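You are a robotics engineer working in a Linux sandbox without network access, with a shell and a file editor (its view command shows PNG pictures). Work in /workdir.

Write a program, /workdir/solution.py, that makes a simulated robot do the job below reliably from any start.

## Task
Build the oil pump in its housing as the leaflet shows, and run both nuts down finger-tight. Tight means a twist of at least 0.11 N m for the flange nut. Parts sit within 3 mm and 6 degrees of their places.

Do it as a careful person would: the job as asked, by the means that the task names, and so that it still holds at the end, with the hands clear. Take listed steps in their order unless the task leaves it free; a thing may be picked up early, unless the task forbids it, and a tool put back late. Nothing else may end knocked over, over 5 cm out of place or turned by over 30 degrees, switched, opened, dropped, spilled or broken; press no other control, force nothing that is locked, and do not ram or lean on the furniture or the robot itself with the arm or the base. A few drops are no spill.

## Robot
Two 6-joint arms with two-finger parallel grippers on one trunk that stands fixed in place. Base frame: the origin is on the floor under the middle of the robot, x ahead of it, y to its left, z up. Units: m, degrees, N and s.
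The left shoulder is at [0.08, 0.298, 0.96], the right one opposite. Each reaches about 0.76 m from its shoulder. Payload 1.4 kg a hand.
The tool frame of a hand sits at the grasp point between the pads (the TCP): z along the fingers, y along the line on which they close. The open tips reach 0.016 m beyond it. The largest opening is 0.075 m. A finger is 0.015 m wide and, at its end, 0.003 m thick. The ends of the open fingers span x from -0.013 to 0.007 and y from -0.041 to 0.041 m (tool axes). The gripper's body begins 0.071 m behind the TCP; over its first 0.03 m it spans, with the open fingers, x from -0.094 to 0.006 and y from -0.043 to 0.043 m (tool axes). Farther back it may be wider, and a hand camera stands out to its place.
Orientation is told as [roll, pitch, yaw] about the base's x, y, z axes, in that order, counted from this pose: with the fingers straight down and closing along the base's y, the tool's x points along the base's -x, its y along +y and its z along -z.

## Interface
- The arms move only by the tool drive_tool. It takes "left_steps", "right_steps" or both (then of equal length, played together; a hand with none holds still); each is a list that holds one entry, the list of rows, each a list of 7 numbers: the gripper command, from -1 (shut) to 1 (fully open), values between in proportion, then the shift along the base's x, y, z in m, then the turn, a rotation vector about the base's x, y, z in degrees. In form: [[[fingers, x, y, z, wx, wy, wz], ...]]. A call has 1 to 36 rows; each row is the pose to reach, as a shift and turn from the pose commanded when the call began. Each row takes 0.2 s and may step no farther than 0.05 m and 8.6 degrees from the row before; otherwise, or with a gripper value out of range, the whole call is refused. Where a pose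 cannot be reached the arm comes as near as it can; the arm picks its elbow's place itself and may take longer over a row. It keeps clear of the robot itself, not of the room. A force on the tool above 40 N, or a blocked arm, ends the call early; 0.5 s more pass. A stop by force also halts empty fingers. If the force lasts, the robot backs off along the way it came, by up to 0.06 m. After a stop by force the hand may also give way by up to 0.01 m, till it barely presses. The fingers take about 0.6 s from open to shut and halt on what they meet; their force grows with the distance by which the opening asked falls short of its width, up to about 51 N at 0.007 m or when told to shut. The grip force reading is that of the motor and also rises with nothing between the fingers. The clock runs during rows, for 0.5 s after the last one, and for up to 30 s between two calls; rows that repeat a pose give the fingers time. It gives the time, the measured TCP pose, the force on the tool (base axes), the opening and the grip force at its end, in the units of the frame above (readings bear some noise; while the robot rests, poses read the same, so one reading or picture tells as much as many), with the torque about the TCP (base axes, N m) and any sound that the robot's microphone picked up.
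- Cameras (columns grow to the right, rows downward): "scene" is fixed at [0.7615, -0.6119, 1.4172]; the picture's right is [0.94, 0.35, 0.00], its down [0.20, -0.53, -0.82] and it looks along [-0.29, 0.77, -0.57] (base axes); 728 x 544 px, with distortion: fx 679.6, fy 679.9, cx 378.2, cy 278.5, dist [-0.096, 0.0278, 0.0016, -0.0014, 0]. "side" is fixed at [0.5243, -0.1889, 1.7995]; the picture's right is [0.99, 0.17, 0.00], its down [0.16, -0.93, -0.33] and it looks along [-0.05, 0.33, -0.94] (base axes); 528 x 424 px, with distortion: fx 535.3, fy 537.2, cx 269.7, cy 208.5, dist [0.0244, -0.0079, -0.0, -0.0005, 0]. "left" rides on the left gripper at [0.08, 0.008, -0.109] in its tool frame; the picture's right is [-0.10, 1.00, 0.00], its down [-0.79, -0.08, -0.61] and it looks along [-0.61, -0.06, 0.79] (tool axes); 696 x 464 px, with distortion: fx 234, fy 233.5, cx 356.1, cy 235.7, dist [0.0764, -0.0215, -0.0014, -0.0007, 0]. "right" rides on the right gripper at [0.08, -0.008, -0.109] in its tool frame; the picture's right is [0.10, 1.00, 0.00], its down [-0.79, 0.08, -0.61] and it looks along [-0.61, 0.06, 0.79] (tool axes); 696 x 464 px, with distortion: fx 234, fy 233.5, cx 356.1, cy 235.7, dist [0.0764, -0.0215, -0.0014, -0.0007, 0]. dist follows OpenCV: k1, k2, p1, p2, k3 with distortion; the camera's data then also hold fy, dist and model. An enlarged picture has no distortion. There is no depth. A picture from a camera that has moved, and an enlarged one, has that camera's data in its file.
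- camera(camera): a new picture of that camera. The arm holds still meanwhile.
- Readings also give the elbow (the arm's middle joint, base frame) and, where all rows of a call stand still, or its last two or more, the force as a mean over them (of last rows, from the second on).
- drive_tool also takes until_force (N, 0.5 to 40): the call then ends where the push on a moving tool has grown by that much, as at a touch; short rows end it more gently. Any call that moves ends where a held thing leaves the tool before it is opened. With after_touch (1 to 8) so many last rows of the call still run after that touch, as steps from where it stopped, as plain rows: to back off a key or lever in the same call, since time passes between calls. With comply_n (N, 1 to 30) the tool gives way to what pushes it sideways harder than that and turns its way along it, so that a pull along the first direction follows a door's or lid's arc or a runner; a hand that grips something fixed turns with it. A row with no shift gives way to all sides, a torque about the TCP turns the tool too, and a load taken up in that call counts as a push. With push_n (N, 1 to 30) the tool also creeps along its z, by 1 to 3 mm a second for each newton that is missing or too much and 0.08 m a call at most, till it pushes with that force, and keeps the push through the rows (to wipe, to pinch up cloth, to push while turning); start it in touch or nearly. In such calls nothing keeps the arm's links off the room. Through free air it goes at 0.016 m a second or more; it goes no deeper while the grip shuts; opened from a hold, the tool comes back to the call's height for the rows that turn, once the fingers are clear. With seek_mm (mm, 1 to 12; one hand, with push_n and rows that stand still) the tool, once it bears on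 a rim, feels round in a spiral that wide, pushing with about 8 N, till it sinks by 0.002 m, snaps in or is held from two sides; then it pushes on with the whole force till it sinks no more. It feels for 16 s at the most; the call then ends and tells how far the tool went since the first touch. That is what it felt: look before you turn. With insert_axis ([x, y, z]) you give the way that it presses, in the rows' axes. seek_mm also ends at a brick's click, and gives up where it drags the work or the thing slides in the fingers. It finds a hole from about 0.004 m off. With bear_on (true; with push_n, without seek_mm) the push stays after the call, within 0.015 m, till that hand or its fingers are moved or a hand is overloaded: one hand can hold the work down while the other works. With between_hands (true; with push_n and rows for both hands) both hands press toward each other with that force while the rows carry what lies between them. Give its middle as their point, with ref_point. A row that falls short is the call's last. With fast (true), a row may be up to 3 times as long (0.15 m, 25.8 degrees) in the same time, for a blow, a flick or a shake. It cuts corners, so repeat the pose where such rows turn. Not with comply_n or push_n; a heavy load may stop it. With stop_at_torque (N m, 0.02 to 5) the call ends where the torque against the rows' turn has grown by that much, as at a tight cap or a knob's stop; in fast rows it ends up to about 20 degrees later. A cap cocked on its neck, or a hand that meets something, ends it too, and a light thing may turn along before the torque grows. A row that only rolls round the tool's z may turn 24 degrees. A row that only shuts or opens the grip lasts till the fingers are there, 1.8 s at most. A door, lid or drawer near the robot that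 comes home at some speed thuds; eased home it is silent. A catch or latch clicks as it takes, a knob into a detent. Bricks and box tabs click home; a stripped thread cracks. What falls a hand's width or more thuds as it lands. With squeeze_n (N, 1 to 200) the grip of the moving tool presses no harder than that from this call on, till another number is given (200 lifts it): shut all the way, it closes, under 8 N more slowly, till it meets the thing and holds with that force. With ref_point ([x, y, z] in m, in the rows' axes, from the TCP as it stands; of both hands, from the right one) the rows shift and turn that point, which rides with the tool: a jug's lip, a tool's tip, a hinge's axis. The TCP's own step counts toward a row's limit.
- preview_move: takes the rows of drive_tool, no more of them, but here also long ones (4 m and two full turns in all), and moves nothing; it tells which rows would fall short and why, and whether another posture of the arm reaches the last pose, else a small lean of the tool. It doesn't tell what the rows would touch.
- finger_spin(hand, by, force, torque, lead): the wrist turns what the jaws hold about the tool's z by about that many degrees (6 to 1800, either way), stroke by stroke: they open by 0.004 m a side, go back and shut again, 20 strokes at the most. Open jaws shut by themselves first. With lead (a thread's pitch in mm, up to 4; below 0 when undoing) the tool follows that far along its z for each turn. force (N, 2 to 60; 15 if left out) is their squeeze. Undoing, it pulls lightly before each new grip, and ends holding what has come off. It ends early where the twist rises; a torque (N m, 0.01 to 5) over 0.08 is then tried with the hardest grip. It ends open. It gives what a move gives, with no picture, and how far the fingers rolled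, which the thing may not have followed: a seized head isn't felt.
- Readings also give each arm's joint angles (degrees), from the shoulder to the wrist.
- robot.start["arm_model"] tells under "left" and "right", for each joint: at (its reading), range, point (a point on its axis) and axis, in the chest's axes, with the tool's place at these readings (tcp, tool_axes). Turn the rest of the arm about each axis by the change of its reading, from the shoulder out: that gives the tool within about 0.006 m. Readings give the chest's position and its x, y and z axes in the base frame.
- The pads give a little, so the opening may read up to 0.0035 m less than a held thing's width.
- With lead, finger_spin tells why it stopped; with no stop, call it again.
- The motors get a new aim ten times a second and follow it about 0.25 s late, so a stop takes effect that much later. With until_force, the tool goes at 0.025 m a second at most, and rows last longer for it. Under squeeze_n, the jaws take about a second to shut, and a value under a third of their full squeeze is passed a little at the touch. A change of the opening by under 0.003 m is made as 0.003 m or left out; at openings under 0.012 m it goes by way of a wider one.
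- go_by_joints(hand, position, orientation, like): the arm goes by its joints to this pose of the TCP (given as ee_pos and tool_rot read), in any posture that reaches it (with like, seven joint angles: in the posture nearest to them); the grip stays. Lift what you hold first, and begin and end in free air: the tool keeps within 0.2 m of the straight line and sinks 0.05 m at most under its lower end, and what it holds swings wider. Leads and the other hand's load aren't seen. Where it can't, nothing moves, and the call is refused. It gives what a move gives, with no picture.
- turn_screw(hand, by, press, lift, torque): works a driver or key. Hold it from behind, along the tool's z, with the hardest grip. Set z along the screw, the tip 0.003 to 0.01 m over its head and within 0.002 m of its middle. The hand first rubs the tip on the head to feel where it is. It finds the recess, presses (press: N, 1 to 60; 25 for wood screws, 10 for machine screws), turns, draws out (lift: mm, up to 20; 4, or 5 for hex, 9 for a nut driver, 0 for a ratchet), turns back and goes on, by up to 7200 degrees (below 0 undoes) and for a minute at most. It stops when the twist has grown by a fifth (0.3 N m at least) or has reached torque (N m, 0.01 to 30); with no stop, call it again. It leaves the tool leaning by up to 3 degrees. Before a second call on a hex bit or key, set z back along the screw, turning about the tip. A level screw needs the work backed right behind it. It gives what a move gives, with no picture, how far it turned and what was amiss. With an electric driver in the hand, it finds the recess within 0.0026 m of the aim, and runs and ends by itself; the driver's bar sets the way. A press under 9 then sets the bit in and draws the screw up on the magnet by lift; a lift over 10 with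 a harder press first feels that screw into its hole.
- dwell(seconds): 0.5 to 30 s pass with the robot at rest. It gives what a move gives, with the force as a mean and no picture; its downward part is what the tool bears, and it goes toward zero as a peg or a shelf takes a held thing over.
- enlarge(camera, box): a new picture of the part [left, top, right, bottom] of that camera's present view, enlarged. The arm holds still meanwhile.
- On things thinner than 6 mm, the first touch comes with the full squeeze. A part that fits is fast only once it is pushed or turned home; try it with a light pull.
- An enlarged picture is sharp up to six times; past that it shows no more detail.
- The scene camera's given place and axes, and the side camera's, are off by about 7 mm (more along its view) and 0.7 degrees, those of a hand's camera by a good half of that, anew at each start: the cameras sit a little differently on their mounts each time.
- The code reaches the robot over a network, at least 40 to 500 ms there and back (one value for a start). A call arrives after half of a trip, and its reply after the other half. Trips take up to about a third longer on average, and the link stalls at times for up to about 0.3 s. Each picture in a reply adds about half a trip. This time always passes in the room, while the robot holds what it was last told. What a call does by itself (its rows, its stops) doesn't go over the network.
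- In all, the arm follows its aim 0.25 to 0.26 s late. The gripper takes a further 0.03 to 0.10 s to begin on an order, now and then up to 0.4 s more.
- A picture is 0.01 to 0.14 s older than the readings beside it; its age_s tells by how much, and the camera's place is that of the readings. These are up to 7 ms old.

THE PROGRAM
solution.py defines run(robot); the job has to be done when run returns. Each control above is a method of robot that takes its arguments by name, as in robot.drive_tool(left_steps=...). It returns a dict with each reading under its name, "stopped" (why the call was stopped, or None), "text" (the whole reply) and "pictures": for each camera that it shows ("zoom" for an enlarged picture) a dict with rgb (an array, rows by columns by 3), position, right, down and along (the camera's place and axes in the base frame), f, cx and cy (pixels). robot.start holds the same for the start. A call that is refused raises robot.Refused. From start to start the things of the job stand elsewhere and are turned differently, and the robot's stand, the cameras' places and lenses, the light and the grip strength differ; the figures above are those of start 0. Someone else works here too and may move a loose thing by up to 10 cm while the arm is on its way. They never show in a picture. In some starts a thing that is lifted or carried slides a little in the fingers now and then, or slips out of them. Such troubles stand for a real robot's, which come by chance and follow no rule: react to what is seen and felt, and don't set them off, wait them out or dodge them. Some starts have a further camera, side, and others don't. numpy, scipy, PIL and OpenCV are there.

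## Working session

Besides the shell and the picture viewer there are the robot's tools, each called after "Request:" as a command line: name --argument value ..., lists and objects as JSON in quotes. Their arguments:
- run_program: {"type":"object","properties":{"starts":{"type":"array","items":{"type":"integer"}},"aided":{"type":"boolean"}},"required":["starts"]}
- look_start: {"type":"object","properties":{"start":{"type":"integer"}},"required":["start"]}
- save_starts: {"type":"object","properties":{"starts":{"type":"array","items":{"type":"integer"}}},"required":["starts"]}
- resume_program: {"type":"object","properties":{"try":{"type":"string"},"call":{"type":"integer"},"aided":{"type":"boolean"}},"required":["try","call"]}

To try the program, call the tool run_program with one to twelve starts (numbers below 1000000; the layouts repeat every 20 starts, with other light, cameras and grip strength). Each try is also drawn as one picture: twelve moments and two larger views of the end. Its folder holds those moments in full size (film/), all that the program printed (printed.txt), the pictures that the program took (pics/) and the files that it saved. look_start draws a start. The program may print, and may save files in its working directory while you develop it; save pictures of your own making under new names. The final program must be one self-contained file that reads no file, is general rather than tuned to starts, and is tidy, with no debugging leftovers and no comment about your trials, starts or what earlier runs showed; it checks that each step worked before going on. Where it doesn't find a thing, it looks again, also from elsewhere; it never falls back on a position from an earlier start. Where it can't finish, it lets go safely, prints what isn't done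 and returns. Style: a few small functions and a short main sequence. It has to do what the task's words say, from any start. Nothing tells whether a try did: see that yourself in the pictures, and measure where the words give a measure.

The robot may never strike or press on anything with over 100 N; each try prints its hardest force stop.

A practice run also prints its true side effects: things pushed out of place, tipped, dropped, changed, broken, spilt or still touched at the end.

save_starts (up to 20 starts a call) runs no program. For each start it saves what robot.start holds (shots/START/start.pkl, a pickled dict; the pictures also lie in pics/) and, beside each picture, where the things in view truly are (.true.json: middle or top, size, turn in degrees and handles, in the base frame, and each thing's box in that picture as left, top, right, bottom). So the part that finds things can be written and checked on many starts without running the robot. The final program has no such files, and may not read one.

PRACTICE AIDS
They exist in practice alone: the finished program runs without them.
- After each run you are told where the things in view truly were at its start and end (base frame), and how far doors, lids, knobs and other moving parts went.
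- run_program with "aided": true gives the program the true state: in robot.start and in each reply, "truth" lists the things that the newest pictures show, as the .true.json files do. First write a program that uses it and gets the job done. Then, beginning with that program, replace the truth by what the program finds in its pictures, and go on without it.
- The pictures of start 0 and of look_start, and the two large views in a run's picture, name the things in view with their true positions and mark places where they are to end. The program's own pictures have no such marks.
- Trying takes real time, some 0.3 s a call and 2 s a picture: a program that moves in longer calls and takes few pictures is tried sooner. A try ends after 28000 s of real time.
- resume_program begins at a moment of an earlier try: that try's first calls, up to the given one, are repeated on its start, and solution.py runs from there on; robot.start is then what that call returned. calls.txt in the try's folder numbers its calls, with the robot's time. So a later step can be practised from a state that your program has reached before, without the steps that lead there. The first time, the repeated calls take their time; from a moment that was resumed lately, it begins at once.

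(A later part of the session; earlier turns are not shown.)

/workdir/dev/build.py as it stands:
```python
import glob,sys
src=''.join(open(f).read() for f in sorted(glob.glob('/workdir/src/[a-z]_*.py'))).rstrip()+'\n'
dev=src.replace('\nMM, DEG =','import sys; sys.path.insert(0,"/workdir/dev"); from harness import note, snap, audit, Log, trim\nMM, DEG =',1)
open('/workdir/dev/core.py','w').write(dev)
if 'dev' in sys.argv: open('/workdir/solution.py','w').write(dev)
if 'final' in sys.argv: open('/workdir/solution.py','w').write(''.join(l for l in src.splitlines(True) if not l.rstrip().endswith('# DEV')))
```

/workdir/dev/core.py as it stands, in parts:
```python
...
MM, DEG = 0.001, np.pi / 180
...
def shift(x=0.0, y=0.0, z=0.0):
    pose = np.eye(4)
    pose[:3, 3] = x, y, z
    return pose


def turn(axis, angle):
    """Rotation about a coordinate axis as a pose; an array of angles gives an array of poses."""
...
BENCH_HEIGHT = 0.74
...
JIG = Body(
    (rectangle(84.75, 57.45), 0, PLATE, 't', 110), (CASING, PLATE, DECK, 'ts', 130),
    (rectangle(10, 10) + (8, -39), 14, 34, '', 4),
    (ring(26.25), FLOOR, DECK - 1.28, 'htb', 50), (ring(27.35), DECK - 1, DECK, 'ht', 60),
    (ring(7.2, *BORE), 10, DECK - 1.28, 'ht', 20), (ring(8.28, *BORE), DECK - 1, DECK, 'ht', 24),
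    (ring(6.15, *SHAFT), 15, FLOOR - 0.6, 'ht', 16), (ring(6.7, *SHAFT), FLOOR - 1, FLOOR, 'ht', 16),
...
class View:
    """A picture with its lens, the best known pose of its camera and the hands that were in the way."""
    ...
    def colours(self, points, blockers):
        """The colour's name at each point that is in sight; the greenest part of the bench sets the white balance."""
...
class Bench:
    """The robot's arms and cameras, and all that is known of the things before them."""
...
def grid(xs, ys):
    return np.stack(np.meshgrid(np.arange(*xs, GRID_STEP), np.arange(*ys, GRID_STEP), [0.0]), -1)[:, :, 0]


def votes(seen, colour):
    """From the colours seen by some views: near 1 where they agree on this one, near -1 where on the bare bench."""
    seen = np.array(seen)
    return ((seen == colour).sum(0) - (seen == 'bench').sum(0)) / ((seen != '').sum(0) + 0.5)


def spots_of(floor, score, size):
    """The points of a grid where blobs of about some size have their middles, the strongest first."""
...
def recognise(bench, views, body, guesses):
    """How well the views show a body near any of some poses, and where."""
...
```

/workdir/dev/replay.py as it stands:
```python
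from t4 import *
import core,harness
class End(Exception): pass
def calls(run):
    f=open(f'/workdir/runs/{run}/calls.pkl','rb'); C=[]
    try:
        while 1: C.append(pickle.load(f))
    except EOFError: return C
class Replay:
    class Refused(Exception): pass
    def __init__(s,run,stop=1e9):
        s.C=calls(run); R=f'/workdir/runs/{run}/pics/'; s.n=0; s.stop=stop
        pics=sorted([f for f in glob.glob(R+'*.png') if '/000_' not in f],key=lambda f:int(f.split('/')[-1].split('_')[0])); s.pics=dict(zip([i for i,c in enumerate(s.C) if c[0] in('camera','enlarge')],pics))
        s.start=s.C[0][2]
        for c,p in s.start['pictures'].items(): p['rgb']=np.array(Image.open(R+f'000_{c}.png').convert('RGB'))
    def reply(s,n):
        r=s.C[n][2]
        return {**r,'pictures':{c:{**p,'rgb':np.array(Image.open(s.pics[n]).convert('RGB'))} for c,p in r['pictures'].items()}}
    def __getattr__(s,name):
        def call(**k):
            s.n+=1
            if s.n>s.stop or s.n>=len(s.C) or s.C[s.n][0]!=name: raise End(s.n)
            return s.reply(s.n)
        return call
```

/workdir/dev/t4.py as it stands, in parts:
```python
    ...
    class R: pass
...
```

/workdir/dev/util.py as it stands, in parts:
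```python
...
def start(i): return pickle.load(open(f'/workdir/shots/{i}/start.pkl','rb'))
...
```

Request:
run_program --starts '[600,601,603,606,609,611,612,613,616,617,619,614]'

```text
start 600: the program ran to its end; ended at 1443 s after 778 calls; force stops 0; side effects: none; picture: runs/028_start600/film.png
truly, at the start (base frame, m): outer rotor middle [0.551, 0.341, 0.75], turned 132.0 degrees; inner rotor middle [0.457, 0.005, 0.774], turned -114.0 degrees; relief plunger middle [0.368, 0.198, 0.75], turned 29.0 degrees; relief spring middle [0.385, 0.444, 0.751], turned -139.0 degrees; pump cover middle [0.679, 0.012, 0.752], turned 45.0 degrees; flange nut middle [0.62, 0.153, 0.745], turned -19.0 degrees; flange nut middle [0.529, 0.1, 0.745], turned -14.0 degrees
truly, at the end (base frame, m): inner rotor middle [0.532, 0.203, 0.79], turned -45.0 degrees; pump cover middle [0.529, 0.205, 0.796], turned -45.0 degrees; flange nut middle [0.485, 0.226, 0.796], turned 8.0 degrees; flange nut middle [0.576, 0.184, 0.796], turned -55.0 degrees
Setback: something has been moved
The pump is built and both nuts are tight.

start 601: the program ran to its end; ended at 1387 s after 680 calls; force stops 0; side effects: none; picture: runs/028_start601/film.png
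truly, at the start (base frame, m): outer rotor middle [0.411, 0.26, 0.75], turned 93.0 degrees; inner rotor middle [0.464, -0.094, 0.782], turned 129.0 degrees; relief plunger middle [0.526, 0.202, 0.75], turned -106.0 degrees; relief spring middle [0.473, 0.065, 0.751], turned 155.0 degrees; pump cover middle [0.494, -0.204, 0.752], turned -98.0 degrees; flange nut middle [0.654, -0.085, 0.745], turned -40.0 degrees; flange nut middle [0.442, 0.02, 0.745], turned 32.0 degrees; panel cover middle [0.49, -0.47, 0.768], turned -90.0 degrees; fan relay middle [0.63, -0.444, 0.764], turned -90.0 degrees; fan relay middle [0.63, -0.392, 0.764], turned -90.0 degrees; pump relay middle [0.63, -0.496, 0.764], turned -90.0 degrees; horn relay middle [0.63, -0.548, 0.764], turned -90.0 degrees
truly, at the end (base frame, m): inner rotor middle [0.52, -0.034, 0.79], turned 91.0 degrees; pump cover middle [0.519, -0.03, 0.796], turned -90.0 degrees; flange nut middle [0.537, -0.077, 0.796], turned -77.0 degrees; flange nut middle [0.503, 0.017, 0.796], turned -24.0 degrees; panel cover middle [0.49, -0.47, 0.768], turned -90.0 degrees; pump relay middle [0.63, -0.496, 0.764], turned -90.0 degrees; fan relay middle [0.63, -0.444, 0.764], turned -90.0 degrees; horn relay middle [0.63, -0.548, 0.764], turned -90.0 degrees; fan relay middle [0.63, -0.392, 0.764], turned -90.0 degrees
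The pump is built and both nuts are tight.

start 603: the program ran to its end; ended at 1559 s after 672 calls; force stops 0; side effects: none; picture: runs/028_start603/film.png
truly, at the start (base frame, m): outer rotor middle [0.394, 0.102, 0.75], turned 150.0 degrees; inner rotor middle [0.526, -0.206, 0.782], turned -60.0 degrees; relief plunger middle [0.461, 0.132, 0.75], turned -176.0 degrees; relief spring middle [0.642, -0.037, 0.751], turned 147.0 degrees; pump cover middle [0.479, -0.378, 0.752], turned -74.0 degrees; flange nut middle [0.351, -0.12, 0.745], turned -15.0 degrees; flange nut middle [0.51, -0.009, 0.745], turned 114.0 degrees; panel cover middle [0.49, -0.57, 0.768], turned -90.0 degrees
truly, at the end (base frame, m): inner rotor middle [0.52, -0.134, 0.79], turned -89.0 degrees; pump cover middle [0.52, -0.13, 0.796], turned -90.0 degrees; flange nut middle [0.537, -0.177, 0.796], turned -38.0 degrees; flange nut middle [0.503, -0.083, 0.796], turned 112.0 degrees; panel cover middle [0.49, -0.57, 0.768], turned -90.0 degrees; fan relay middle [0.63, -0.492, 0.764], turned -90.0 degrees; fan relay middle [0.63, -0.544, 0.764], turned -90.0 degrees; pump relay middle [0.63, -0.596, 0.764], turned -90.0 degrees; horn relay middle [0.63, -0.648, 0.764], turned -90.0 degrees
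Setback: something has been moved
The pump is built and both nuts are tight.

start 606: the program ran to its end; ended at 1382 s after 730 calls; force stops 0; side effects: none; picture: runs/028_start606/film.png
truly, at the start (base frame, m): outer rotor middle [0.581, -0.235, 0.75], turned -61.0 degrees; inner rotor middle [0.519, 0.19, 0.774], turned -170.0 degrees; relief plunger middle [0.437, -0.033, 0.75], turned 127.0 degrees; relief spring middle [0.4, 0.018, 0.751], turned 89.0 degrees; pump cover middle [0.4, -0.155, 0.752], turned 147.0 degrees; flange nut middle [0.557, -0.39, 0.745], turned 20.0 degrees; flange nut middle [0.517, -0.181, 0.745], turned 11.0 degrees; panel cover middle [0.49, -0.52, 0.768], turned -90.0 degrees; fan relay middle [0.63, -0.442, 0.764], turned -90.0 degrees
truly, at the end (base frame, m): inner rotor middle [0.52, -0.084, 0.79], turned 178.0 degrees; pump cover middle [0.519, -0.08, 0.796], turned -90.0 degrees; flange nut middle [0.503, -0.033, 0.796], turned 108.0 degrees; flange nut middle [0.537, -0.127, 0.796], turned -92.0 degrees; panel cover middle [0.49, -0.52, 0.768], turned -90.0 degrees; fan relay middle [0.63, -0.494, 0.764], turned -90.0 degrees; pump relay middle [0.63, -0.546, 0.764], turned -90.0 degrees; fan relay middle [0.63, -0.442, 0.764], turned -90.0 degrees; horn relay middle [0.63, -0.598, 0.764], turned -90.0 degrees
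The pump is built and both nuts are tight.

start 609: the program ran to its end; ended at 1544 s after 791 calls; force stops 0; side effects: none; picture: runs/028_start609/film.png
truly, at the start (base frame, m): outer rotor middle [0.376, 0.038, 0.75], turned 9.0 degrees; inner rotor middle [0.351, -0.23, 0.774], turned 80.0 degrees; relief plunger middle [0.456, 0.03, 0.75], turned 48.0 degrees; relief spring middle [0.599, 0.089, 0.751], turned -173.0 degrees; pump cover middle [0.558, -0.301, 0.752], turned 29.0 degrees; flange nut middle [0.411, -0.279, 0.745], turned -135.0 degrees; flange nut middle [0.495, 0.002, 0.745], turned -64.0 degrees; panel cover middle [0.49, -0.57, 0.768], turned -90.0 degrees; fan relay middle [0.63, -0.492, 0.764], turned -90.0 degrees; fan relay middle [0.63, -0.544, 0.764], turned -90.0 degrees
truly, at the end (base frame, m): inner rotor middle [0.52, -0.134, 0.79], turned 90.0 degrees; pump cover middle [0.52, -0.131, 0.796], turned -90.0 degrees; flange nut middle [0.537, -0.177, 0.796], turned -159.0 degrees; flange nut middle [0.503, -0.083, 0.796], turned -70.0 degrees; panel cover middle [0.49, -0.57, 0.768], turned -90.0 degrees; fan relay middle [0.63, -0.492, 0.764], turned -90.0 degrees; fan relay middle [0.63, -0.544, 0.764], turned -90.0 degrees; pump relay middle [0.63, -0.596, 0.764], turned -90.0 degrees; horn relay middle [0.63, -0.648, 0.764], turned -90.0 degrees
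Setback: something has been moved
The pump is built and both nuts are tight.

start 611: the program ran to its end; ended at 1582 s after 846 calls; force stops 0; side effects: none; picture: runs/028_start611/film.png
truly, at the start (base frame, m): outer rotor middle [0.387, 0.219, 0.75], turned -143.0 degrees; inner rotor middle [0.536, 0.272, 0.774], turned 134.0 degrees; relief plunger middle [0.483, 0.341, 0.75], turned -141.0 degrees; relief spring middle [0.403, -0.076, 0.751], turned 120.0 degrees; pump cover middle [0.625, 0.007, 0.752], turned -88.0 degrees; flange nut middle [0.303, -0.189, 0.745], turned -73.0 degrees; flange nut middle [0.504, 0.157, 0.745], turned -178.0 degrees; panel cover middle [0.49, -0.42, 0.768], turned -90.0 degrees; fan relay middle [0.63, -0.394, 0.764], turned -90.0 degrees; pump relay middle [0.63, -0.446, 0.764], turned -90.0 degrees; fan relay middle [0.63, -0.342, 0.764], turned -90.0 degrees; horn relay middle [0.63, -0.498, 0.764], turned -90.0 degrees
truly, at the end (base frame, m): inner rotor middle [0.52, 0.016, 0.79], turned 88.0 degrees; pump cover middle [0.519, 0.02, 0.796], turned -90.0 degrees; flange nut middle [0.537, -0.027, 0.796], turned -26.0 degrees; flange nut middle [0.503, 0.067, 0.796], turned 156.0 degrees; panel cover middle [0.49, -0.42, 0.768], turned -90.0 degrees; horn relay middle [0.63, -0.498, 0.764], turned -90.0 degrees; pump relay middle [0.63, -0.446, 0.764], turned -90.0 degrees; fan relay middle [0.63, -0.394, 0.764], turned -90.0 degrees; fan relay middle [0.63, -0.342, 0.764], turned -90.0 degrees
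Setback: stopped in row 7 (left hand): the held thing left the tool; the commanded pose is now the measured one
Setback: something has been moved
The pump is built and both nuts are tight.

start 612: the program ran to its end; ended at 1806 s after 827 calls; force stops 0; side effects: none; picture: runs/028_start612/film.png
truly, at the start (base frame, m): outer rotor middle [0.395, 0.156, 0.75], turned -50.0 degrees; inner rotor middle [0.288, 0.146, 0.774], turned 50.0 degrees; relief plunger middle [0.52, 0.31, 0.75], turned -32.0 degrees; relief spring middle [0.633, 0.197, 0.751], turned -94.0 degrees; pump cover middle [0.616, 0.005, 0.752], turned -84.0 degrees; flange nut middle [0.372, 0.085, 0.745], turned 59.0 degrees; flange nut middle [0.435, -0.007, 0.745], turned -46.0 degrees; panel cover middle [0.49, -0.37, 0.768], turned -90.0 degrees; pump relay middle [0.63, -0.396, 0.764], turned -90.0 degrees; horn relay middle [0.63, -0.448, 0.764], turned -90.0 degrees; fan relay middle [0.63, -0.344, 0.764], turned -90.0 degrees; fan relay middle [0.63, -0.292, 0.764], turned -90.0 degrees
truly, at the end (base frame, m): inner rotor middle [0.52, 0.066, 0.79], turned 89.0 degrees; pump cover middle [0.52, 0.07, 0.796], turned -90.0 degrees; flange nut middle [0.503, 0.117, 0.796], turned 53.0 degrees; flange nut middle [0.537, 0.023, 0.796], turned -14.0 degrees; panel cover middle [0.49, -0.37, 0.768], turned -90.0 degrees; horn relay middle [0.63, -0.448, 0.764], turned -90.0 degrees; pump relay middle [0.63, -0.396, 0.764], turned -90.0 degrees; fan relay middle [0.63, -0.344, 0.764], turned -90.0 degrees
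Setback: stopped in row 6 (right hand): the held thing left the tool; the commanded pose is now the measured one
Setback: something has been moved
The pump is built and both nuts are tight.

start 613: the program ran to its end; ended at 1691 s after 750 calls; force stops 0; side effects: none; picture: runs/028_start613/film.png
truly, at the start (base frame, m): outer rotor middle [0.376, 0.196, 0.75], turned -31.0 degrees; inner rotor middle [0.638, -0.268, 0.774], turned -101.0 degrees; relief plunger middle [0.39, -0.024, 0.75], turned 54.0 degrees; relief spring middle [0.387, 0.299, 0.751], turned -111.0 degrees; pump cover middle [0.517, -0.178, 0.752], turned -130.0 degrees; flange nut middle [0.327, -0.098, 0.745], turned 93.0 degrees; flange nut middle [0.418, 0.063, 0.745], turned -71.0 degrees; panel cover middle [0.49, -0.47, 0.768], turned -90.0 degrees; fan relay middle [0.63, -0.444, 0.764], turned -90.0 degrees; pump relay middle [0.63, -0.496, 0.764], turned -90.0 degrees; fan relay middle [0.63, -0.392, 0.764], turned -90.0 degrees; horn relay middle [0.63, -0.548, 0.764], turned -90.0 degrees
truly, at the end (base frame, m): inner rotor middle [0.52, -0.034, 0.79], turned -90.0 degrees; pump cover middle [0.52, -0.031, 0.796], turned -90.0 degrees; flange nut middle [0.503, 0.017, 0.796], turned 79.0 degrees; flange nut middle [0.537, -0.077, 0.796], turned -78.0 degrees; panel cover middle [0.49, -0.47, 0.768], turned -90.0 degrees; pump relay middle [0.63, -0.496, 0.764], turned -90.0 degrees; fan relay middle [0.63, -0.444, 0.764], turned -90.0 degrees; horn relay middle [0.63, -0.548, 0.764], turned -90.0 degrees; fan relay middle [0.63, -0.392, 0.764], turned -90.0 degrees
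Setback: something has been moved
The pump is built and both nuts are tight.

start 616: the program ran to its end; ended at 1641 s after 774 calls; force stops 0; side effects: none; picture: runs/028_start616/film.png
truly, at the start (base frame, m): outer rotor middle [0.343, 0.042, 0.75], turned -83.0 degrees; inner rotor middle [0.466, 0.104, 0.774], turned 95.0 degrees; relief plunger middle [0.539, 0.214, 0.75], turned 86.0 degrees; relief spring middle [0.389, -0.095, 0.751], turned -44.0 degrees; pump cover middle [0.556, -0.23, 0.752], turned -74.0 degrees; flange nut middle [0.384, -0.135, 0.745], turned 53.0 degrees; flange nut middle [0.377, -0.299, 0.745], turned 33.0 degrees; panel cover middle [0.49, -0.52, 0.768], turned -90.0 degrees; fan relay middle [0.63, -0.442, 0.764], turned -90.0 degrees
truly, at the end (base frame, m): inner rotor middle [0.52, -0.084, 0.79], turned 88.0 degrees; pump cover middle [0.52, -0.08, 0.796], turned -91.0 degrees; flange nut middle [0.503, -0.033, 0.796], turned 57.0 degrees; flange nut middle [0.537, -0.127, 0.796], turned 43.0 degrees; panel cover middle [0.49, -0.52, 0.768], turned -90.0 degrees; fan relay middle [0.63, -0.494, 0.764], turned -90.0 degrees; fan relay middle [0.63, -0.442, 0.764], turned -90.0 degrees; pump relay middle [0.63, -0.546, 0.764], turned -90.0 degrees; horn relay middle [0.63, -0.598, 0.764], turned -90.0 degrees
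Setback: stopped in row 11 (right hand): the held thing left the tool; the commanded pose is now the measured one
Setback: stopped in row 7 (right hand): the held thing left the tool; the commanded pose is now the measured one
Setback: the inner rotor does not get between the fingers
The pump is built and both nuts are tight.

start 617: the program ran to its end; ended at 1380 s after 707 calls; force stops 0; side effects: none; picture: runs/028_start617/film.png
truly, at the start (base frame, m): outer rotor middle [0.419, -0.032, 0.75], turned -31.0 degrees; inner rotor middle [0.46, -0.173, 0.774], turned 154.0 degrees; relief plunger middle [0.486, 0.24, 0.75], turned 77.0 degrees; relief spring middle [0.571, 0.207, 0.751], turned 99.0 degrees; pump cover middle [0.568, -0.162, 0.752], turned -157.0 degrees; flange nut middle [0.435, -0.269, 0.745], turned 152.0 degrees; flange nut middle [0.344, -0.271, 0.745], turned 173.0 degrees; panel cover middle [0.49, -0.47, 0.768], turned -90.0 degrees
truly, at the end (base frame, m): inner rotor middle [0.52, -0.034, 0.79], turned 179.0 degrees; pump cover middle [0.519, -0.031, 0.796], turned -90.0 degrees; flange nut middle [0.503, 0.017, 0.796], turned 179.0 degrees; flange nut middle [0.537, -0.077, 0.796], turned 167.0 degrees; panel cover middle [0.49, -0.47, 0.768], turned -90.0 degrees; pump relay middle [0.63, -0.496, 0.764], turned -90.0 degrees; fan relay middle [0.63, -0.444, 0.764], turned -90.0 degrees; horn relay middle [0.63, -0.548, 0.764], turned -90.0 degrees; fan relay middle [0.63, -0.392, 0.764], turned -90.0 degrees
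The pump is built and both nuts are tight.

start 619: the program ran to its end; ended at 1921 s after 836 calls; force stops 0; side effects: none; picture: runs/028_start619/film.png
truly, at the start (base frame, m): outer rotor middle [0.517, -0.06, 0.75], turned -69.0 degrees; inner rotor middle [0.44, 0.229, 0.774], turned -163.0 degrees; relief plunger middle [0.639, 0.235, 0.75], turned -161.0 degrees; relief spring middle [0.506, 0.259, 0.751], turned 17.0 degrees; pump cover middle [0.418, -0.171, 0.752], turned 0.0 degrees; flange nut middle [0.437, 0.076, 0.745], turned 40.0 degrees; flange nut middle [0.465, 0.169, 0.745], turned -9.0 degrees; panel cover middle [0.49, -0.37, 0.768], turned -90.0 degrees; horn relay middle [0.63, -0.448, 0.764], turned -90.0 degrees; pump relay middle [0.63, -0.396, 0.764], turned -90.0 degrees; fan relay middle [0.63, -0.344, 0.764], turned -90.0 degrees; fan relay middle [0.63, -0.292, 0.764], turned -90.0 degrees
truly, at the end (base frame, m): inner rotor middle [0.52, 0.067, 0.79], turned 180.0 degrees; pump cover middle [0.521, 0.07, 0.796], turned -90.0 degrees; flange nut middle [0.537, 0.023, 0.796], turned 24.0 degrees; flange nut middle [0.503, 0.117, 0.796], turned 33.0 degrees; panel cover middle [0.49, -0.37, 0.768], turned -90.0 degrees; horn relay middle [0.63, -0.448, 0.764], turned -90.0 degrees; pump relay middle [0.63, -0.396, 0.764], turned -90.0 degrees; fan relay middle [0.63, -0.344, 0.764], turned -90.0 degrees
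Setback: the cover is not seen in the hand
Setback: stopped in row 16 (left hand): the held thing left the tool; the commanded pose is now the measured one
Setback: the grip missed the first nut
The pump is built and both nuts are tight.

start 614: the program ran to its end; ended at 1004 s after 883 calls; force stops 0; side effects: none; picture: runs/028_start614/film.png
truly, at the start (base frame, m): outer rotor middle [0.642, -0.073, 0.75], turned -111.0 degrees; inner rotor middle [0.474, 0.153, 0.753], turned -89.0 degrees; relief plunger middle [0.564, 0.196, 0.75], turned -156.0 degrees; relief spring middle [0.671, 0.027, 0.751], turned 116.0 degrees; pump cover middle [0.416, 0.043, 0.752], turned 76.0 degrees; flange nut middle [0.526, -0.233, 0.745], turned 8.0 degrees; flange nut middle [0.405, -0.3, 0.745], turned -98.0 degrees
truly, at the end (base frame, m): outer rotor middle [0.52, -0.031, 0.774], turned -126.0 degrees; inner rotor middle [0.489, 0.152, 0.753], turned -88.0 degrees; relief plunger middle [0.564, 0.196, 0.75], turned -156.0 degrees; relief spring middle [0.671, 0.027, 0.751], turned 116.0 degrees; pump cover middle [0.416, 0.043, 0.752], turned 76.0 degrees; flange nut middle [0.526, -0.233, 0.745], turned 8.0 degrees; flange nut middle [0.405, -0.3, 0.745], turned -98.0 degrees; panel cover middle [0.49, -0.47, 0.768], turned -90.0 degrees; pump relay middle [0.63, -0.496, 0.764], turned -90.0 degrees; horn relay middle [0.63, -0.548, 0.764], turned -90.0 degrees; fan relay middle [0.63, -0.444, 0.764], turned -90.0 degrees; fan relay middle [0.63, -0.392, 0.764], turned -90.0 degrees
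Setback: the inner rotor was missed by the grip
Setback: the inner rotor is not to be seen
Setback: the inner rotor was missed by the grip
Setback: the inner rotor was missed by the grip
Setback: the inner rotor was missed by the grip
Setback: the inner rotor was missed by the grip
Setback: the inner rotor is not to be seen
Setback: the inner rotor is not to be seen
Setback: the inner rotor is not to be seen
Setback: the inner rotor was missed by the grip
Not done: fit the inner rotor, fit the plunger, fit the spring, fit the cover, fit the first nut, fit the second nut, tighten the first nut, tighten the second nut.
```

View /workdir/runs/028_start614/film.png

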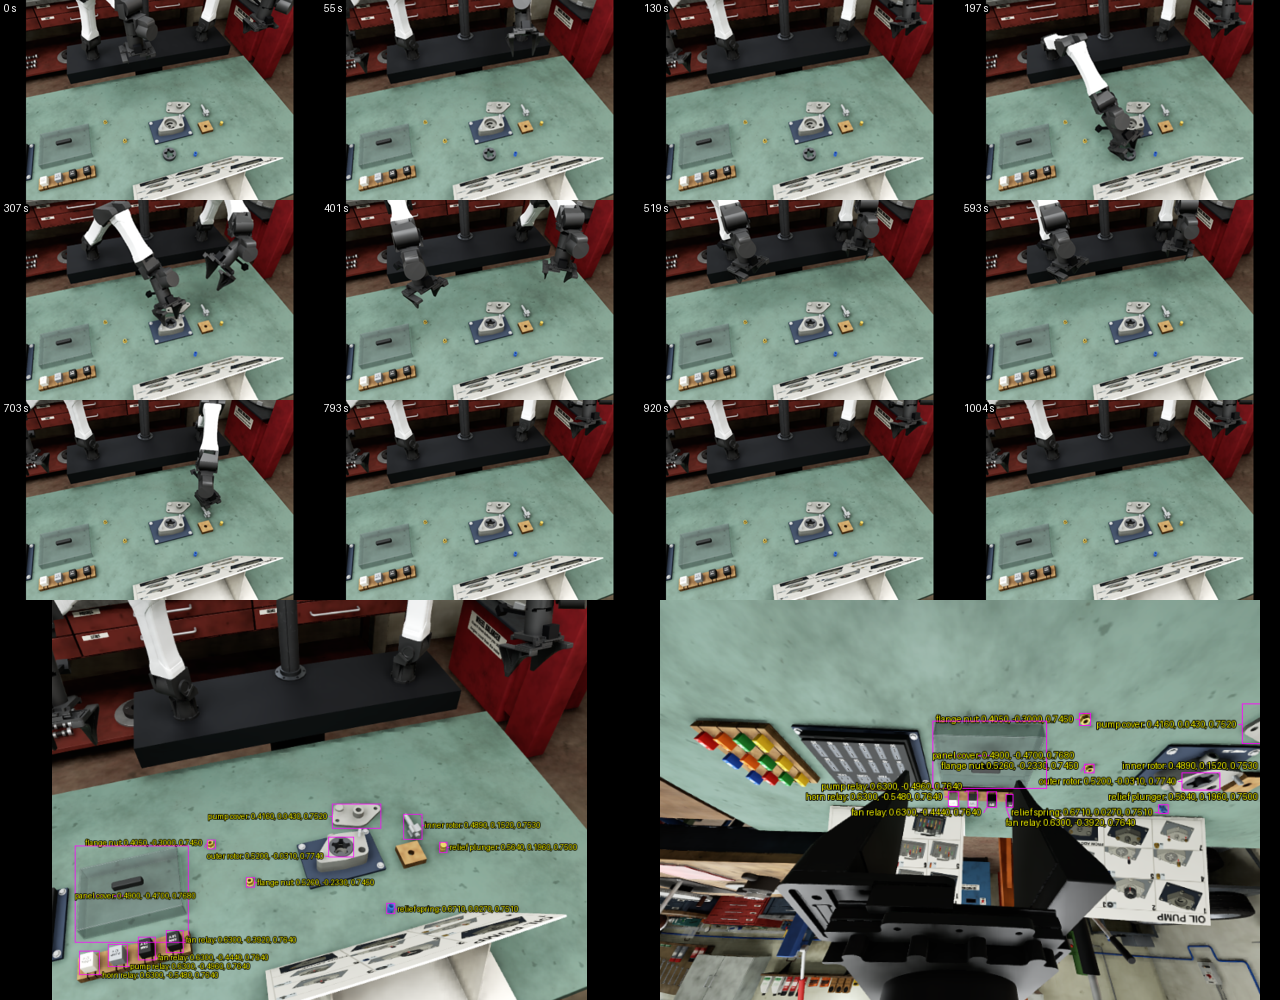

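```bash
cd /workdir; cp solution.py dev/final28.py; ls runs/028_start614; ls runs/028_start614/pics | wc -l; sed -n 100,175p runs/028_start614/calls.txt | cut -c1-140
```

```text
calls.txt
film
film.png
pics
printed.txt
solution.py
1210
100 171.6 s drive_tool
101 172.8 s drive_tool
102 176.4 s drive_tool
103 177.5 s drive_tool
104 178.6 s go_by_joints
105 185.8 s drive_tool
106 185.8 s camera
107 185.9 s camera
108 186.0 s camera
109 186.4 s enlarge
110 188.0 s drive_tool
111 189.4 s drive_tool
112 191.2 s drive_tool
113 191.2 s enlarge
114 192.8 s drive_tool
115 194.2 s drive_tool
116 195.6 s drive_tool
117 197.0 s drive_tool
118 198.4 s drive_tool
119 199.8 s drive_tool
120 201.4 s drive_tool
121 203.4 s drive_tool
122 209.5 s drive_tool
123 210.3 s go_by_joints
124 214.9 s drive_tool
125 214.9 s enlarge
126 215.1 s enlarge
127 218.7 s drive_tool
128 220.9 s drive_tool
129 222.4 s drive_tool
130 223.8 s drive_tool
131 225.2 s drive_tool
132 226.6 s drive_tool
133 228.0 s drive_tool
134 229.3 s drive_tool
135 230.7 s drive_tool
136 232.1 s drive_tool
137 233.5 s drive_tool
138 234.9 s drive_tool
139 236.2 s drive_tool
140 237.6 s drive_tool
141 239.0 s drive_tool
142 240.4 s drive_tool
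143 241.8 s drive_tool
144 243.1 s drive_tool
145 244.5 s drive_tool
146 244.6 s enlarge
147 244.7 s enlarge
148 246.7 s drive_tool
149 248.1 s drive_tool
150 249.5 s drive_tool
151 250.8 s drive_tool
152 252.2 s drive_tool
153 253.6 s drive_tool
154 255.0 s drive_tool
155 256.4 s drive_tool
156 257.8 s drive_tool
157 259.1 s drive_tool
158 260.5 s drive_tool
159 262.0 s drive_tool
160 263.5 s drive_tool
161 264.9 s drive_tool
162 265.0 s enlarge
163 265.1 s enlarge
164 267.1 s drive_tool
165 268.5 s drive_tool
166 269.9 s drive_tool
167 271.2 s drive_tool
168 272.6 s drive_tool
169 274.0 s drive_tool
170 275.4 s drive_tool
171 276.8 s drive_tool
172 278.1 s drive_tool
173 279.5 s drive_tool
174 280.9 s drive_tool
175 281.0 s enlarge
```

```bash
cd /workdir/dev; python build.py dev
```

```text
(no output)
```

Request:
run_program --starts '[614,619]'

```text
start 614: the program ran to its end; ended at 1102 s after 948 calls; force stops 0; side effects: none; picture: runs/029_start614/film.png
truly, at the start (base frame, m): outer rotor middle [0.642, -0.073, 0.75], turned -111.0 degrees; inner rotor middle [0.474, 0.153, 0.753], turned -89.0 degrees; relief plunger middle [0.564, 0.196, 0.75], turned -156.0 degrees; relief spring middle [0.671, 0.027, 0.751], turned 116.0 degrees; pump cover middle [0.416, 0.043, 0.752], turned 76.0 degrees; flange nut middle [0.526, -0.233, 0.745], turned 8.0 degrees; flange nut middle [0.405, -0.3, 0.745], turned -98.0 degrees
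truly, at the end (base frame, m): outer rotor middle [0.52, -0.03, 0.774], turned -125.0 degrees; inner rotor middle [0.475, 0.157, 0.753], turned -91.0 degrees; relief plunger middle [0.564, 0.196, 0.75], turned -156.0 degrees; relief spring middle [0.671, 0.027, 0.751], turned 116.0 degrees; pump cover middle [0.416, 0.043, 0.752], turned 76.0 degrees; flange nut middle [0.526, -0.233, 0.745], turned 8.0 degrees; flange nut middle [0.405, -0.3, 0.745], turned -98.0 degrees; panel cover middle [0.49, -0.47, 0.768], turned -90.0 degrees; pump relay middle [0.63, -0.496, 0.764], turned -90.0 degrees; horn relay middle [0.63, -0.548, 0.764], turned -90.0 degrees; fan relay middle [0.63, -0.444, 0.764], turned -90.0 degrees; fan relay middle [0.63, -0.392, 0.764], turned -90.0 degrees
Setback: something has been moved
Setback: the inner rotor was missed by the grip
Setback: the inner rotor was missed by the grip
Setback: the inner rotor is not to be seen
Setback: the inner rotor was missed by the grip
Setback: the inner rotor is not to be seen
Setback: stopped in row 6 (left hand): the held thing left the tool; the commanded pose is now the measured one
Setback: the inner rotor is not to be seen
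Setback: the inner rotor was missed by the grip
Setback: the inner rotor was missed by the grip
Setback: the inner rotor was missed by the grip
Not done: fit the inner rotor, fit the plunger, fit the spring, fit the cover, fit the first nut, fit the second nut, tighten the first nut, tighten the second nut.

start 619: the program ran to its end; ended at 1905 s after 831 calls; force stops 0; side effects: none; picture: runs/029_start619/film.png
truly, at the start (base frame, m): outer rotor middle [0.517, -0.06, 0.75], turned -69.0 degrees; inner rotor middle [0.44, 0.229, 0.774], turned -163.0 degrees; relief plunger middle [0.639, 0.235, 0.75], turned -161.0 degrees; relief spring middle [0.506, 0.259, 0.751], turned 17.0 degrees; pump cover middle [0.418, -0.171, 0.752], turned 0.0 degrees; flange nut middle [0.437, 0.076, 0.745], turned 40.0 degrees; flange nut middle [0.465, 0.169, 0.745], turned -9.0 degrees; panel cover middle [0.49, -0.37, 0.768], turned -90.0 degrees; horn relay middle [0.63, -0.448, 0.764], turned -90.0 degrees; pump relay middle [0.63, -0.396, 0.764], turned -90.0 degrees; fan relay middle [0.63, -0.344, 0.764], turned -90.0 degrees; fan relay middle [0.63, -0.292, 0.764], turned -90.0 degrees
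truly, at the end (base frame, m): inner rotor middle [0.52, 0.066, 0.79], turned -180.0 degrees; pump cover middle [0.52, 0.07, 0.796], turned -89.0 degrees; flange nut middle [0.537, 0.023, 0.796], turned 44.0 degrees; flange nut middle [0.503, 0.117, 0.796], turned 32.0 degrees; panel cover middle [0.49, -0.37, 0.768], turned -90.0 degrees; horn relay middle [0.63, -0.448, 0.764], turned -90.0 degrees; pump relay middle [0.63, -0.396, 0.764], turned -90.0 degrees; fan relay middle [0.63, -0.344, 0.764], turned -90.0 degrees
Setback: the grip missed the first nut
The pump is built and both nuts are tight.
```

```bash
cd /workdir/dev; ./lg 029_start614 30 75 "vote|lag|AT " | head -60; echo ...; grep -nE "inner rotor|shut|recognise 40|at grip" ../runs/029_start614/log.txt | grep -v vote | cut -c1-150 | sed -n 8,70p; ls ../runs/029_start614/snap | grep -E "inner|_40" | head -30 | tr '\n' ' '
```

```text
[30 79] travel right 0.84 [-0.19 -1.46  0.32 -0.13 -0.1  -0.12]
[31 79] bearing right 0.6981 [ 0.08  1.06 -1.72 -0.44  0.4   0.18]
[32 84] travel right 0.84 [ 1.27 -0.68  2.87  0.16 -0.4  -0.03]
[33 84] bearing right 0.6485 [-2.74 -2.4   1.61  0.04 -0.17 -0.27]
[35 95] travel right 1.035 [ 0.91  1.02  5.6   0.7  -0.72 -0.24]
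[36 95] bearing right 0.6812 [ 1.2  -0.92 -0.86 -0.18  0.12 -0.23]
[36 95] DONE calibrate the right arm
[38 105] travel right 1.035 [ 0.23  0.94 -3.27  0.35  0.07  0.24]
[40 106] bearing side 0.6765 [ 0.83 -0.05 -1.8   0.01 -0.65  0.25]
[41 106] bearing scene 0.6542 [ -9.91 -13.57  -6.98  -0.6    0.37   0.28]
[45 106] bearing left 0.679 [ 1.62 -1.04 -3.26  0.31 -0.13 -0.29]
[45 106] bearing right 0.7096 [ 8.83  0.24 -3.02 -1.2  -0.24  0.11]
[45 106] spots [0.89, 0.84, 0.77, 0.6, 0.18, 0.13, 0.11, 0.09]
[47 106] recognise 38 [0.97, 0.9] [[565.0, 122.0, 740.0], [565.0, 123.0, 740.0]]
[47 106] spots [0.98, 0.98, 0.97, 0.96, 0.95, 0.95, 0.95, 0.95]
[49 106] recognise 64 [0.33, 0.24] [[769.0, 111.0, 740.0], [796.0, 120.0, 740.0]]
[49 106] recognise 28 [0.46, 0.2] [[836.0, 131.0, 740.0], [826.0, 116.0, 740.0]]
[49 106] recognise 40 [0.47, 0.41] [[832.0, 91.0, 753.0], [769.0, 115.0, 753.0]]
[51 106] recognise 64 [0.36, 0.25] [[760.0, 134.0, 740.0], [778.0, 88.0, 740.0]]
[51 106] recognise 28 [0.35, 0.34] [[751.0, 97.0, 740.0], [759.0, 70.0, 740.0]]
[51 106] recognise 40 [0.49, 0.29] [[826.0, 52.0, 753.0], [783.0, 58.0, 753.0]]
[53 106] recognise 64 [0.23, 0.27] [[838.0, 38.0, 740.0], [840.0, 38.0, 740.0]]
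[53 106] recognise 28 [0.39, 0.32] [[839.0, 34.0, 740.0], [832.0, 41.0, 740.0]]
[53 106] recognise 40 [0.33, 0.3] [[846.0, 60.0, 753.0], [848.0, 61.0, 753.0]]
[55 106] recognise 64 [0.25, 0.29] [[756.0, -85.0, 740.0], [754.0, -87.0, 740.0]]
[55 106] recognise 40 [0.42, 0.31] [[747.0, -64.0, 753.0], [746.0, -81.0, 753.0]]
[55 106] recognise 28 [0.28, 0.31] [[757.0, -64.0, 740.0], [759.0, -107.0, 740.0]]
[57 106] recognise 64 [0.35, 0.31] [[760.0, 134.0, 740.0], [760.0, 177.0, 740.0]]
[57 106] recognise 28 [0.29, 0.32] [[754.0, 167.0, 740.0], [758.0, 156.0, 740.0]]
[57 106] recognise 40 [0.47, 0.39] [[741.0, 106.0, 753.0], [784.0, 145.0, 753.0]]
[59 106] recognise 64 [0.21, 0.16] [[840.0, -39.0, 740.0], [838.0, -33.0, 740.0]]
[59 106] recognise 28 [0.28, 0.13] [[776.0, -26.0, 740.0], [838.0, -30.0, 740.0]]
[59 106] recognise 40 [0.37, 0.19] [[857.0, -25.0, 753.0], [853.0, -12.0, 753.0]]
[61 106] recognise 64 [0.15, 0.27] [[821.0, -98.0, 740.0], [824.0, -99.0, 740.0]]
[61 106] recognise 40 [0.25, 0.39] [[817.0, -71.0, 753.0], [802.0, -80.0, 753.0]]
[61 106] recognise 28 [0.18, 0.37] [[822.0, -100.0, 740.0], [806.0, -129.0, 740.0]]
[63 106] recognise 64 [0.36, 0.27] [[760.0, -155.0, 740.0], [779.0, -137.0, 740.0]]
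[63 106] recognise 40 [0.4, 0.41] [[762.0, -117.0, 740.0], [778.0, -140.0, 740.0]]
[63 106] recognise 28 [0.27, 0.36] [[763.0, -150.0, 740.0], [775.0, -152.0, 740.0]]
[65 106] recognise 64 [0.13, 0.23] [[805.0, -61.0, 740.0], [805.0, -61.0, 740.0]]
[65 106] recognise 28 [0.15, 0.3] [[805.0, -64.0, 740.0], [775.0, -68.0, 740.0]]
[65 106] recognise 40 [0.3, 0.2] [[881.0, -32.0, 753.0], [805.0, -36.0, 753.0]]
[67 106] recognise 64 [0.23, 0.26] [[877.0, 77.0, 740.0], [882.0, 110.0, 740.0]]
[67 106] recognise 28 [0.34, 0.18] [[882.0, 75.0, 740.0], [888.0, 103.0, 740.0]]
[67 106] recognise 40 [0.33, 0.32] [[866.0, 52.0, 753.0], [893.0, 73.0, 753.0]]
[67 106] spots [0.81]
[69 106] recognise 12 [0.94, 0.86] [[676.0, 29.0, 740.0], [677.0, 29.0, 740.0]]
[69 106] spots [0.89, 0.86, 0.85, 0.2, 0.18, 0.15, 0.14, 0.14]
[71 106] recognise 10 [0.3, 0.38] [[573.0, 202.0, 740.0], [564.0, 204.0, 740.0]]
[71 106] recognise 12 [0.83, 0.88] [[569.0, 198.0, 740.0], [569.0, 199.0, 740.0]]
[73 106] recognise 10 [0.91, 0.96] [[410.0, -297.0, 740.0], [412.0, -296.0, 740.0]]
[75 106] recognise 10 [0.97, 0.93] [[532.0, -230.0, 740.0], [531.0, -230.0, 740.0]]
...
75:[63 106] recognise 40 [0.4, 0.41] [[762.0, -117.0, 740.0], [778.0, -140.0, 740.0]]
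79:[65 106] recognise 40 [0.3, 0.2] [[881.0, -32.0, 753.0], [805.0, -36.0, 753.0]]
82:[67 106] recognise 40 [0.33, 0.32] [[866.0, 52.0, 753.0], [893.0, 73.0, 753.0]]
91:[75 106]   AT inner rotor None
112:[85 149] recognise 40 [0.36, 0.36] [[738.0, 46.0, 753.0], [754.0, 57.0, 753.0]]
115:[87 149] recognise 40 [0.56, 0.21] [[421.0, 50.0, 740.0], [412.0, 46.0, 740.0]]
117:[88 149] recognise 40 [0.37] [[826.0, 28.0, 753.0]]
119:[90 149] recognise 40 [0.27, 0.38] [[800.0, -98.0, 753.0], [803.0, -96.0, 753.0]]
120:[92 149] recognise 40 [0.31, 0.39] [[796.0, -79.0, 753.0], [764.0, -97.0, 753.0]]
122:[94 149] recognise 40 [0.31, 0.31] [[774.0, -221.0, 753.0], [765.0, -187.0, 753.0]]
124:[96 149] recognise 40 [0.35, 0.28] [[635.0, -95.0, 740.0], [651.0, -87.0, 740.0]]
126:[98 149] recognise 40 [0.79, 0.83] [[513.0, 157.0, 753.0], [515.0, 157.0, 753.0]]
128:[98 149]   AT inner rotor [183.1, 45.3, 12.7] -178.1 90.2
175:[132 192]   AT inner rotor [183.1, 45.3, 12.7] -178.1 90.2
206:[158 212]   AT inner rotor [183.1, 45.3, 12.7] -178.1 90.2
240:[179 256] at grip [-0.45 -0.58 -0.74 -0.11  0.35 -0.04]
241:[180 257] shut 0.051 [-0.61 -0.64 -0.76 -0.11  0.37 -0.04]
365:[284 406]   AT inner rotor [183.1, 45.3, 12.7] -178.1 90.2
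372:[284 406] plan inner rotor inf left 0 -90 True [ 0.53 -0.02  0.76]
373:[284 406] plan inner rotor 89.8763 left 126 -78 False [ 0.42 -0.18  0.75]
384:[290 416] refit inner rotor [0.83] [-1.45  0.37  0.87  0.13 -0.16 -0.07]
387:[294 423] refit inner rotor [0.78] [-0.56 -2.4   0.23  0.12  0.1  -0.43]
395:[301 433] at grip [-0.24  0.21  0.27  0.32  0.13 -0.1 ]
396:[302 434] shut 0.0 [-0.25  0.18  0.42  0.31  0.12 -0.07]
397:[303 435] TROUBLE the inner rotor was missed by the grip
409:[311 443] recognise 40 [0.25, 0.24] [[778.0, 126.0, 753.0], [797.0, 93.0, 753.0]]
410:[313 443] recognise 40 [0.34, 0.25] [[828.0, 90.0, 753.0], [839.0, 70.0, 753.0]]
411:[315 443] recognise 40 [0.42, 0.16] [[809.0, -57.0, 753.0], [823.0, -72.0, 753.0]]
412:[317 443] recognise 40 [0.35, 0.31] [[927.0, -40.0, 753.0], [926.0, 8.0, 753.0]]
413:[319 443] recognise 40 [0.36, 0.36] [[843.0, 3.0, 753.0], [915.0, 7.0, 753.0]]
414:[321 443] recognise 40 [0.31, 0.28] [[745.0, -64.0, 753.0], [748.0, -59.0, 753.0]]
415:[323 443] recognise 40 [0.43, 0.11] [[830.0, 105.0, 753.0], [870.0, 115.0, 753.0]]
416:[325 443] recognise 40 [0.33, 0.3] [[763.0, -117.0, 740.0], [779.0, -138.0, 740.0]]
417:[327 443] recognise 40 [0.19, 0.35] [[876.0, -190.0, 740.0], [860.0, -235.0, 740.0]]
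418:[329 443] recognise 40 [0.17, 0.33] [[798.0, -238.0, 753.0], [809.0, -246.0, 753.0]]
419:[329 443]   AT inner rotor None
439:[339 467] recognise 40 [0.36, 0.26] [[741.0, 11.0, 753.0], [753.0, 39.0, 753.0]]
440:[341 467] recognise 40 [0.27, 0.32] [[802.0, -73.0, 740.0], [755.0, -97.0, 740.0]]
441:[343 467] recognise 40 [0.31, 0.29] [[735.0, -96.0, 753.0], [759.0, -118.0, 753.0]]
442:[344 467] recognise 40 [0.46] [[828.0, 52.0, 753.0]]
443:[346 467] recognise 40 [0.33, 0.35] [[774.0, -221.0, 753.0], [766.0, -185.0, 753.0]]
444:[348 467] recognise 40 [0.38, 0.44] [[752.0, -239.0, 753.0], [748.0, -240.0, 753.0]]
445:[350 467] recognise 40 [0.29, 0.29] [[470.0, -430.0, 753.0], [460.0, -443.0, 753.0]]
446:[352 467] recognise 40 [0.76, 0.8] [[515.0, 157.0, 753.0], [517.0, 157.0, 753.0]]
447:[352 467]   AT inner rotor [183.4, 43.9, 12.6] -177.9 90.3
458:[356 488] plan inner rotor inf left 0 -90 True [ 0.53 -0.02  0.76]
459:[356 488] plan inner rotor 91.486 left 126 -78 False [ 0.42 -0.18  0.75]
470:[362 497] refit inner rotor [0.83] [-0.94  0.57  0.73  0.1   0.02 -0.19]
472:[365 502] refit inner rotor [0.78] [-0.57 -1.32  0.28  0.11  0.09 -0.27]
483:[375 516] at grip [ 0.03  0.04  1.52 -0.08 -0.06 -0.04]
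484:[376 518] shut 0.0 [ 0.01 -0.25  1.35 -0.09 -0.08 -0.07]
485:[377 519] TROUBLE the inner rotor was missed by the grip
497:[385 527] recognise 40 [0.16, 0.33] [[811.0, 90.0, 753.0], [789.0, 137.0, 753.0]]
498:[387 527] recognise 40 [0.38, 0.24] [[837.0, 25.0, 753.0], [839.0, 68.0, 753.0]]
499:[389 527] recognise 40 [0.17, 0.31] [[795.0, -96.0, 753.0], [803.0, -75.0, 753.0]]
500:[390 527] recognise 40 [0.37] [[901.0, 103.0, 753.0]]
501:[392 527] recognise 40 [0.4, 0.34] [[838.0, 12.0, 753.0], [910.0, 5.0, 753.0]]
502:[394 527] recognise 40 [0.35, 0.32] [[927.0, -77.0, 753.0], [927.0, -59.0, 753.0]]
503:[396 527] recognise 40 [0.31, 0.3] [[745.0, -64.0, 753.0], [748.0, -59.0, 753.0]]
504:[398 527] recognise 40 [0.4, 0.12] [[830.0, 105.0, 753.0], [871.0, 115.0, 753.0]]
505:[400 527] recognise 40 [0.34, 0.18] [[798.0, -80.0, 753.0], [809.0, -34.0, 753.0]]
506:[402 527] recognise 40 [0.33, 0.3] [[763.0, -117.0, 740.0], [779.0, -138.0, 740.0]]
507:[402 527]   AT inner rotor None
0049_recognise_40.jpg 0051_recognise_40.jpg 0053_recognise_40.jpg 0055_recognise_40.jpg 0057_recognise_40.jpg 0059_recognise_40.jpg 0061_recognise_40.jpg 0063_recognise_40.jpg 0065_recognise_40.jpg 0067_recognise_40.jpg 0085_recognise_40.jpg 0087_recognise_40.jpg 0088_recognise_40.jpg 0090_recognise_40.jpg 0092_recognise_40.jpg 0094_recognise_40.jpg 0096_recognise_40.jpg 0098_recognise_40.jpg 0290_refit_inner_rotor.jpg 0294_refit_inner_rotor.jpg 0311_recognise_40.jpg 0313_recognise_40.jpg 0315_recognise_40.jpg 0317_recognise_40.jpg 0319_recognise_40.jpg 0321_recognise_40.jpg 0323_recognise_40.jpg 0325_recognise_40.jpg 0327_recognise_40.jpg 0329_recognise_40.jpg 
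```

```bash
cd /workdir/dev; head -8 ../runs/029_start614/log.txt; cat t4.py | head -30; cat > /tmp/flip.py <<'E'
from replay import *
import sys,os
core.note=lambda *a:0; core.snap=lambda *a:0
for d in sorted(glob.glob('/workdir/runs/027_*')+glob.glob('/workdir/runs/029_*')):
    run=os.path.basename(d); R=Replay(run); b=Bench(R)
    zs=[i for i,c in enumerate(R.C) if c[0]=='enlarge' and c[1]['camera'] in('side','scene')][:2]
    whole=[View(R.start['pictures'][c]) for c in ('side','scene') if c in R.start['pictures']]
    floor = grid((0.2, 0.9), (-0.6, 0.6)) + (0, 0, BENCH_HEIGHT)
    spot=spots_of(floor, votes([whole[0].colours(floor, ())], 'navy'), 0.045)[0]
    out=[]
    for v in whole+[View(R.reply(i)['pictures']['zoom']) for i in zs]:
        out.append([round(float(recognise(b,[v],JIG,[shift(*spot)@turn(Z,a*DEG)])[0]),2) for a in(-90,90)])
    print(run,out)
E
PYTHONPATH=.:$PYTHONPATH python /tmp/flip.py
```

```text
[1 0] spots [0.1, 0.09]
[1 0] recognise 107 [0.71] [[525.0, -27.0, 740.0]]
[1 0] DONE find the housing
[3 4] lag 0.4642
[3 4] travel left 0.84 [-1.07  0.94 -1.76 -0.31  0.49  0.05]
[6 11] lag 0.5099
[6 11] travel right 0.84 [ 1.23  0.95 -2.59  0.09  0.37 -0.17]
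[9 19] lag 0.7831
from util import *; from core import *
import time
from harness import NAMES
def from_truth(b,tr):
    tr=list(tr)
    for p in b.parts:
        c=sorted([t for t in tr if t['name']==NAMES[p.name]],key=lambda t:t['centre'][1])
        if c:
            t=c[0]; tr=[x for x in tr if x['centre']!=t['centre']]; p.pose=shift(*t['centre'][:2],t['foot_top_z'][0])@turn(Z,t['yaw']*DEG)
            if t.get('tilt',0)>45: p.pose=shift(*t['centre'])@turn(Z,np.pi)@turn(Y,np.pi/2)@turn(Z,np.pi/4)@shift(z=-.034)
def fake(i):
    class R: pass
    R.start=start(i); b=Bench(R); b.jig=jigtrue(i); b.holder.pose=b.jig@shift(-.15,.04); from_truth(b,truth(i)); return b
if __name__=='__main__':
  import core; core.note=lambda *a:print(f'{a[1][:5]} {a[2]:.1f} {a[3][0]} {a[5]}'+('' if a[6] else f' via {a[7].round(2)}'),end=' | ')
  for i in range(20):
    b=fake(i); t=time.time(); print(i,end=' ')
    for p in b.parts:
        for k in range(4):
            try: l=plan_leg(b,p); p.pose,done=l.goal,l.to_seat
            except Trouble: break
            if done: break
        p.pose=seat_pose(b,p); p.seated=True
    print(round(time.time()-t,1))
027_start502 [[0.79, 0.66], [0.83, 0.71], [0.82, 0.69], [0.74, 0.57]]
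027_start504 [[0.89, 0.72], [0.89, 0.72], [0.77, 0.59], [0.53, 0.42]]
027_start515 [[0.82, 0.68], [0.87, 0.7], [0.72, 0.54], [0.91, 0.71]]
027_start525 [[0.8, 0.65], [0.75, 0.59], [0.79, 0.61], [0.01, 0.01]]
027_start527 [[0.44, 0.45], [0.34, 0.47], [0.0, 0.0], [0.0, 0.0]]
027_start528 [[0.84, 0.72], [0.85, 0.74], [0.78, 0.63], [0.87, 0.67]]
027_start530 [[0.84, 0.66], [0.85, 0.69], [0.81, 0.58], [0.81, 0.61]]
027_start531 [[0.75, 0.61], [0.36, 0.32], [0.85, 0.71], [0.04, 0.03]]
027_start532 [[0.84, 0.71], [0.89, 0.71], [0.85, 0.71], [0.89, 0.65]]
027_start534 [[0.88, 0.71], [0.82, 0.71], [0.84, 0.61], [0.9, 0.7]]
027_start538 [[0.77, 0.62], [0.88, 0.72], [0.82, 0.67], [0.78, 0.58]]
027_start539 [[0.8, 0.66], [0.87, 0.79], [0.73, 0.55], [0.59, 0.46]]
029_start614 [[0.51, 0.46], [0.87, 0.69], [0.8, 0.64], [0.73, 0.56]]
029_start619 [[0.85, 0.7], [0.85, 0.69], [0.79, 0.66], [0.95, 0.75]]
```

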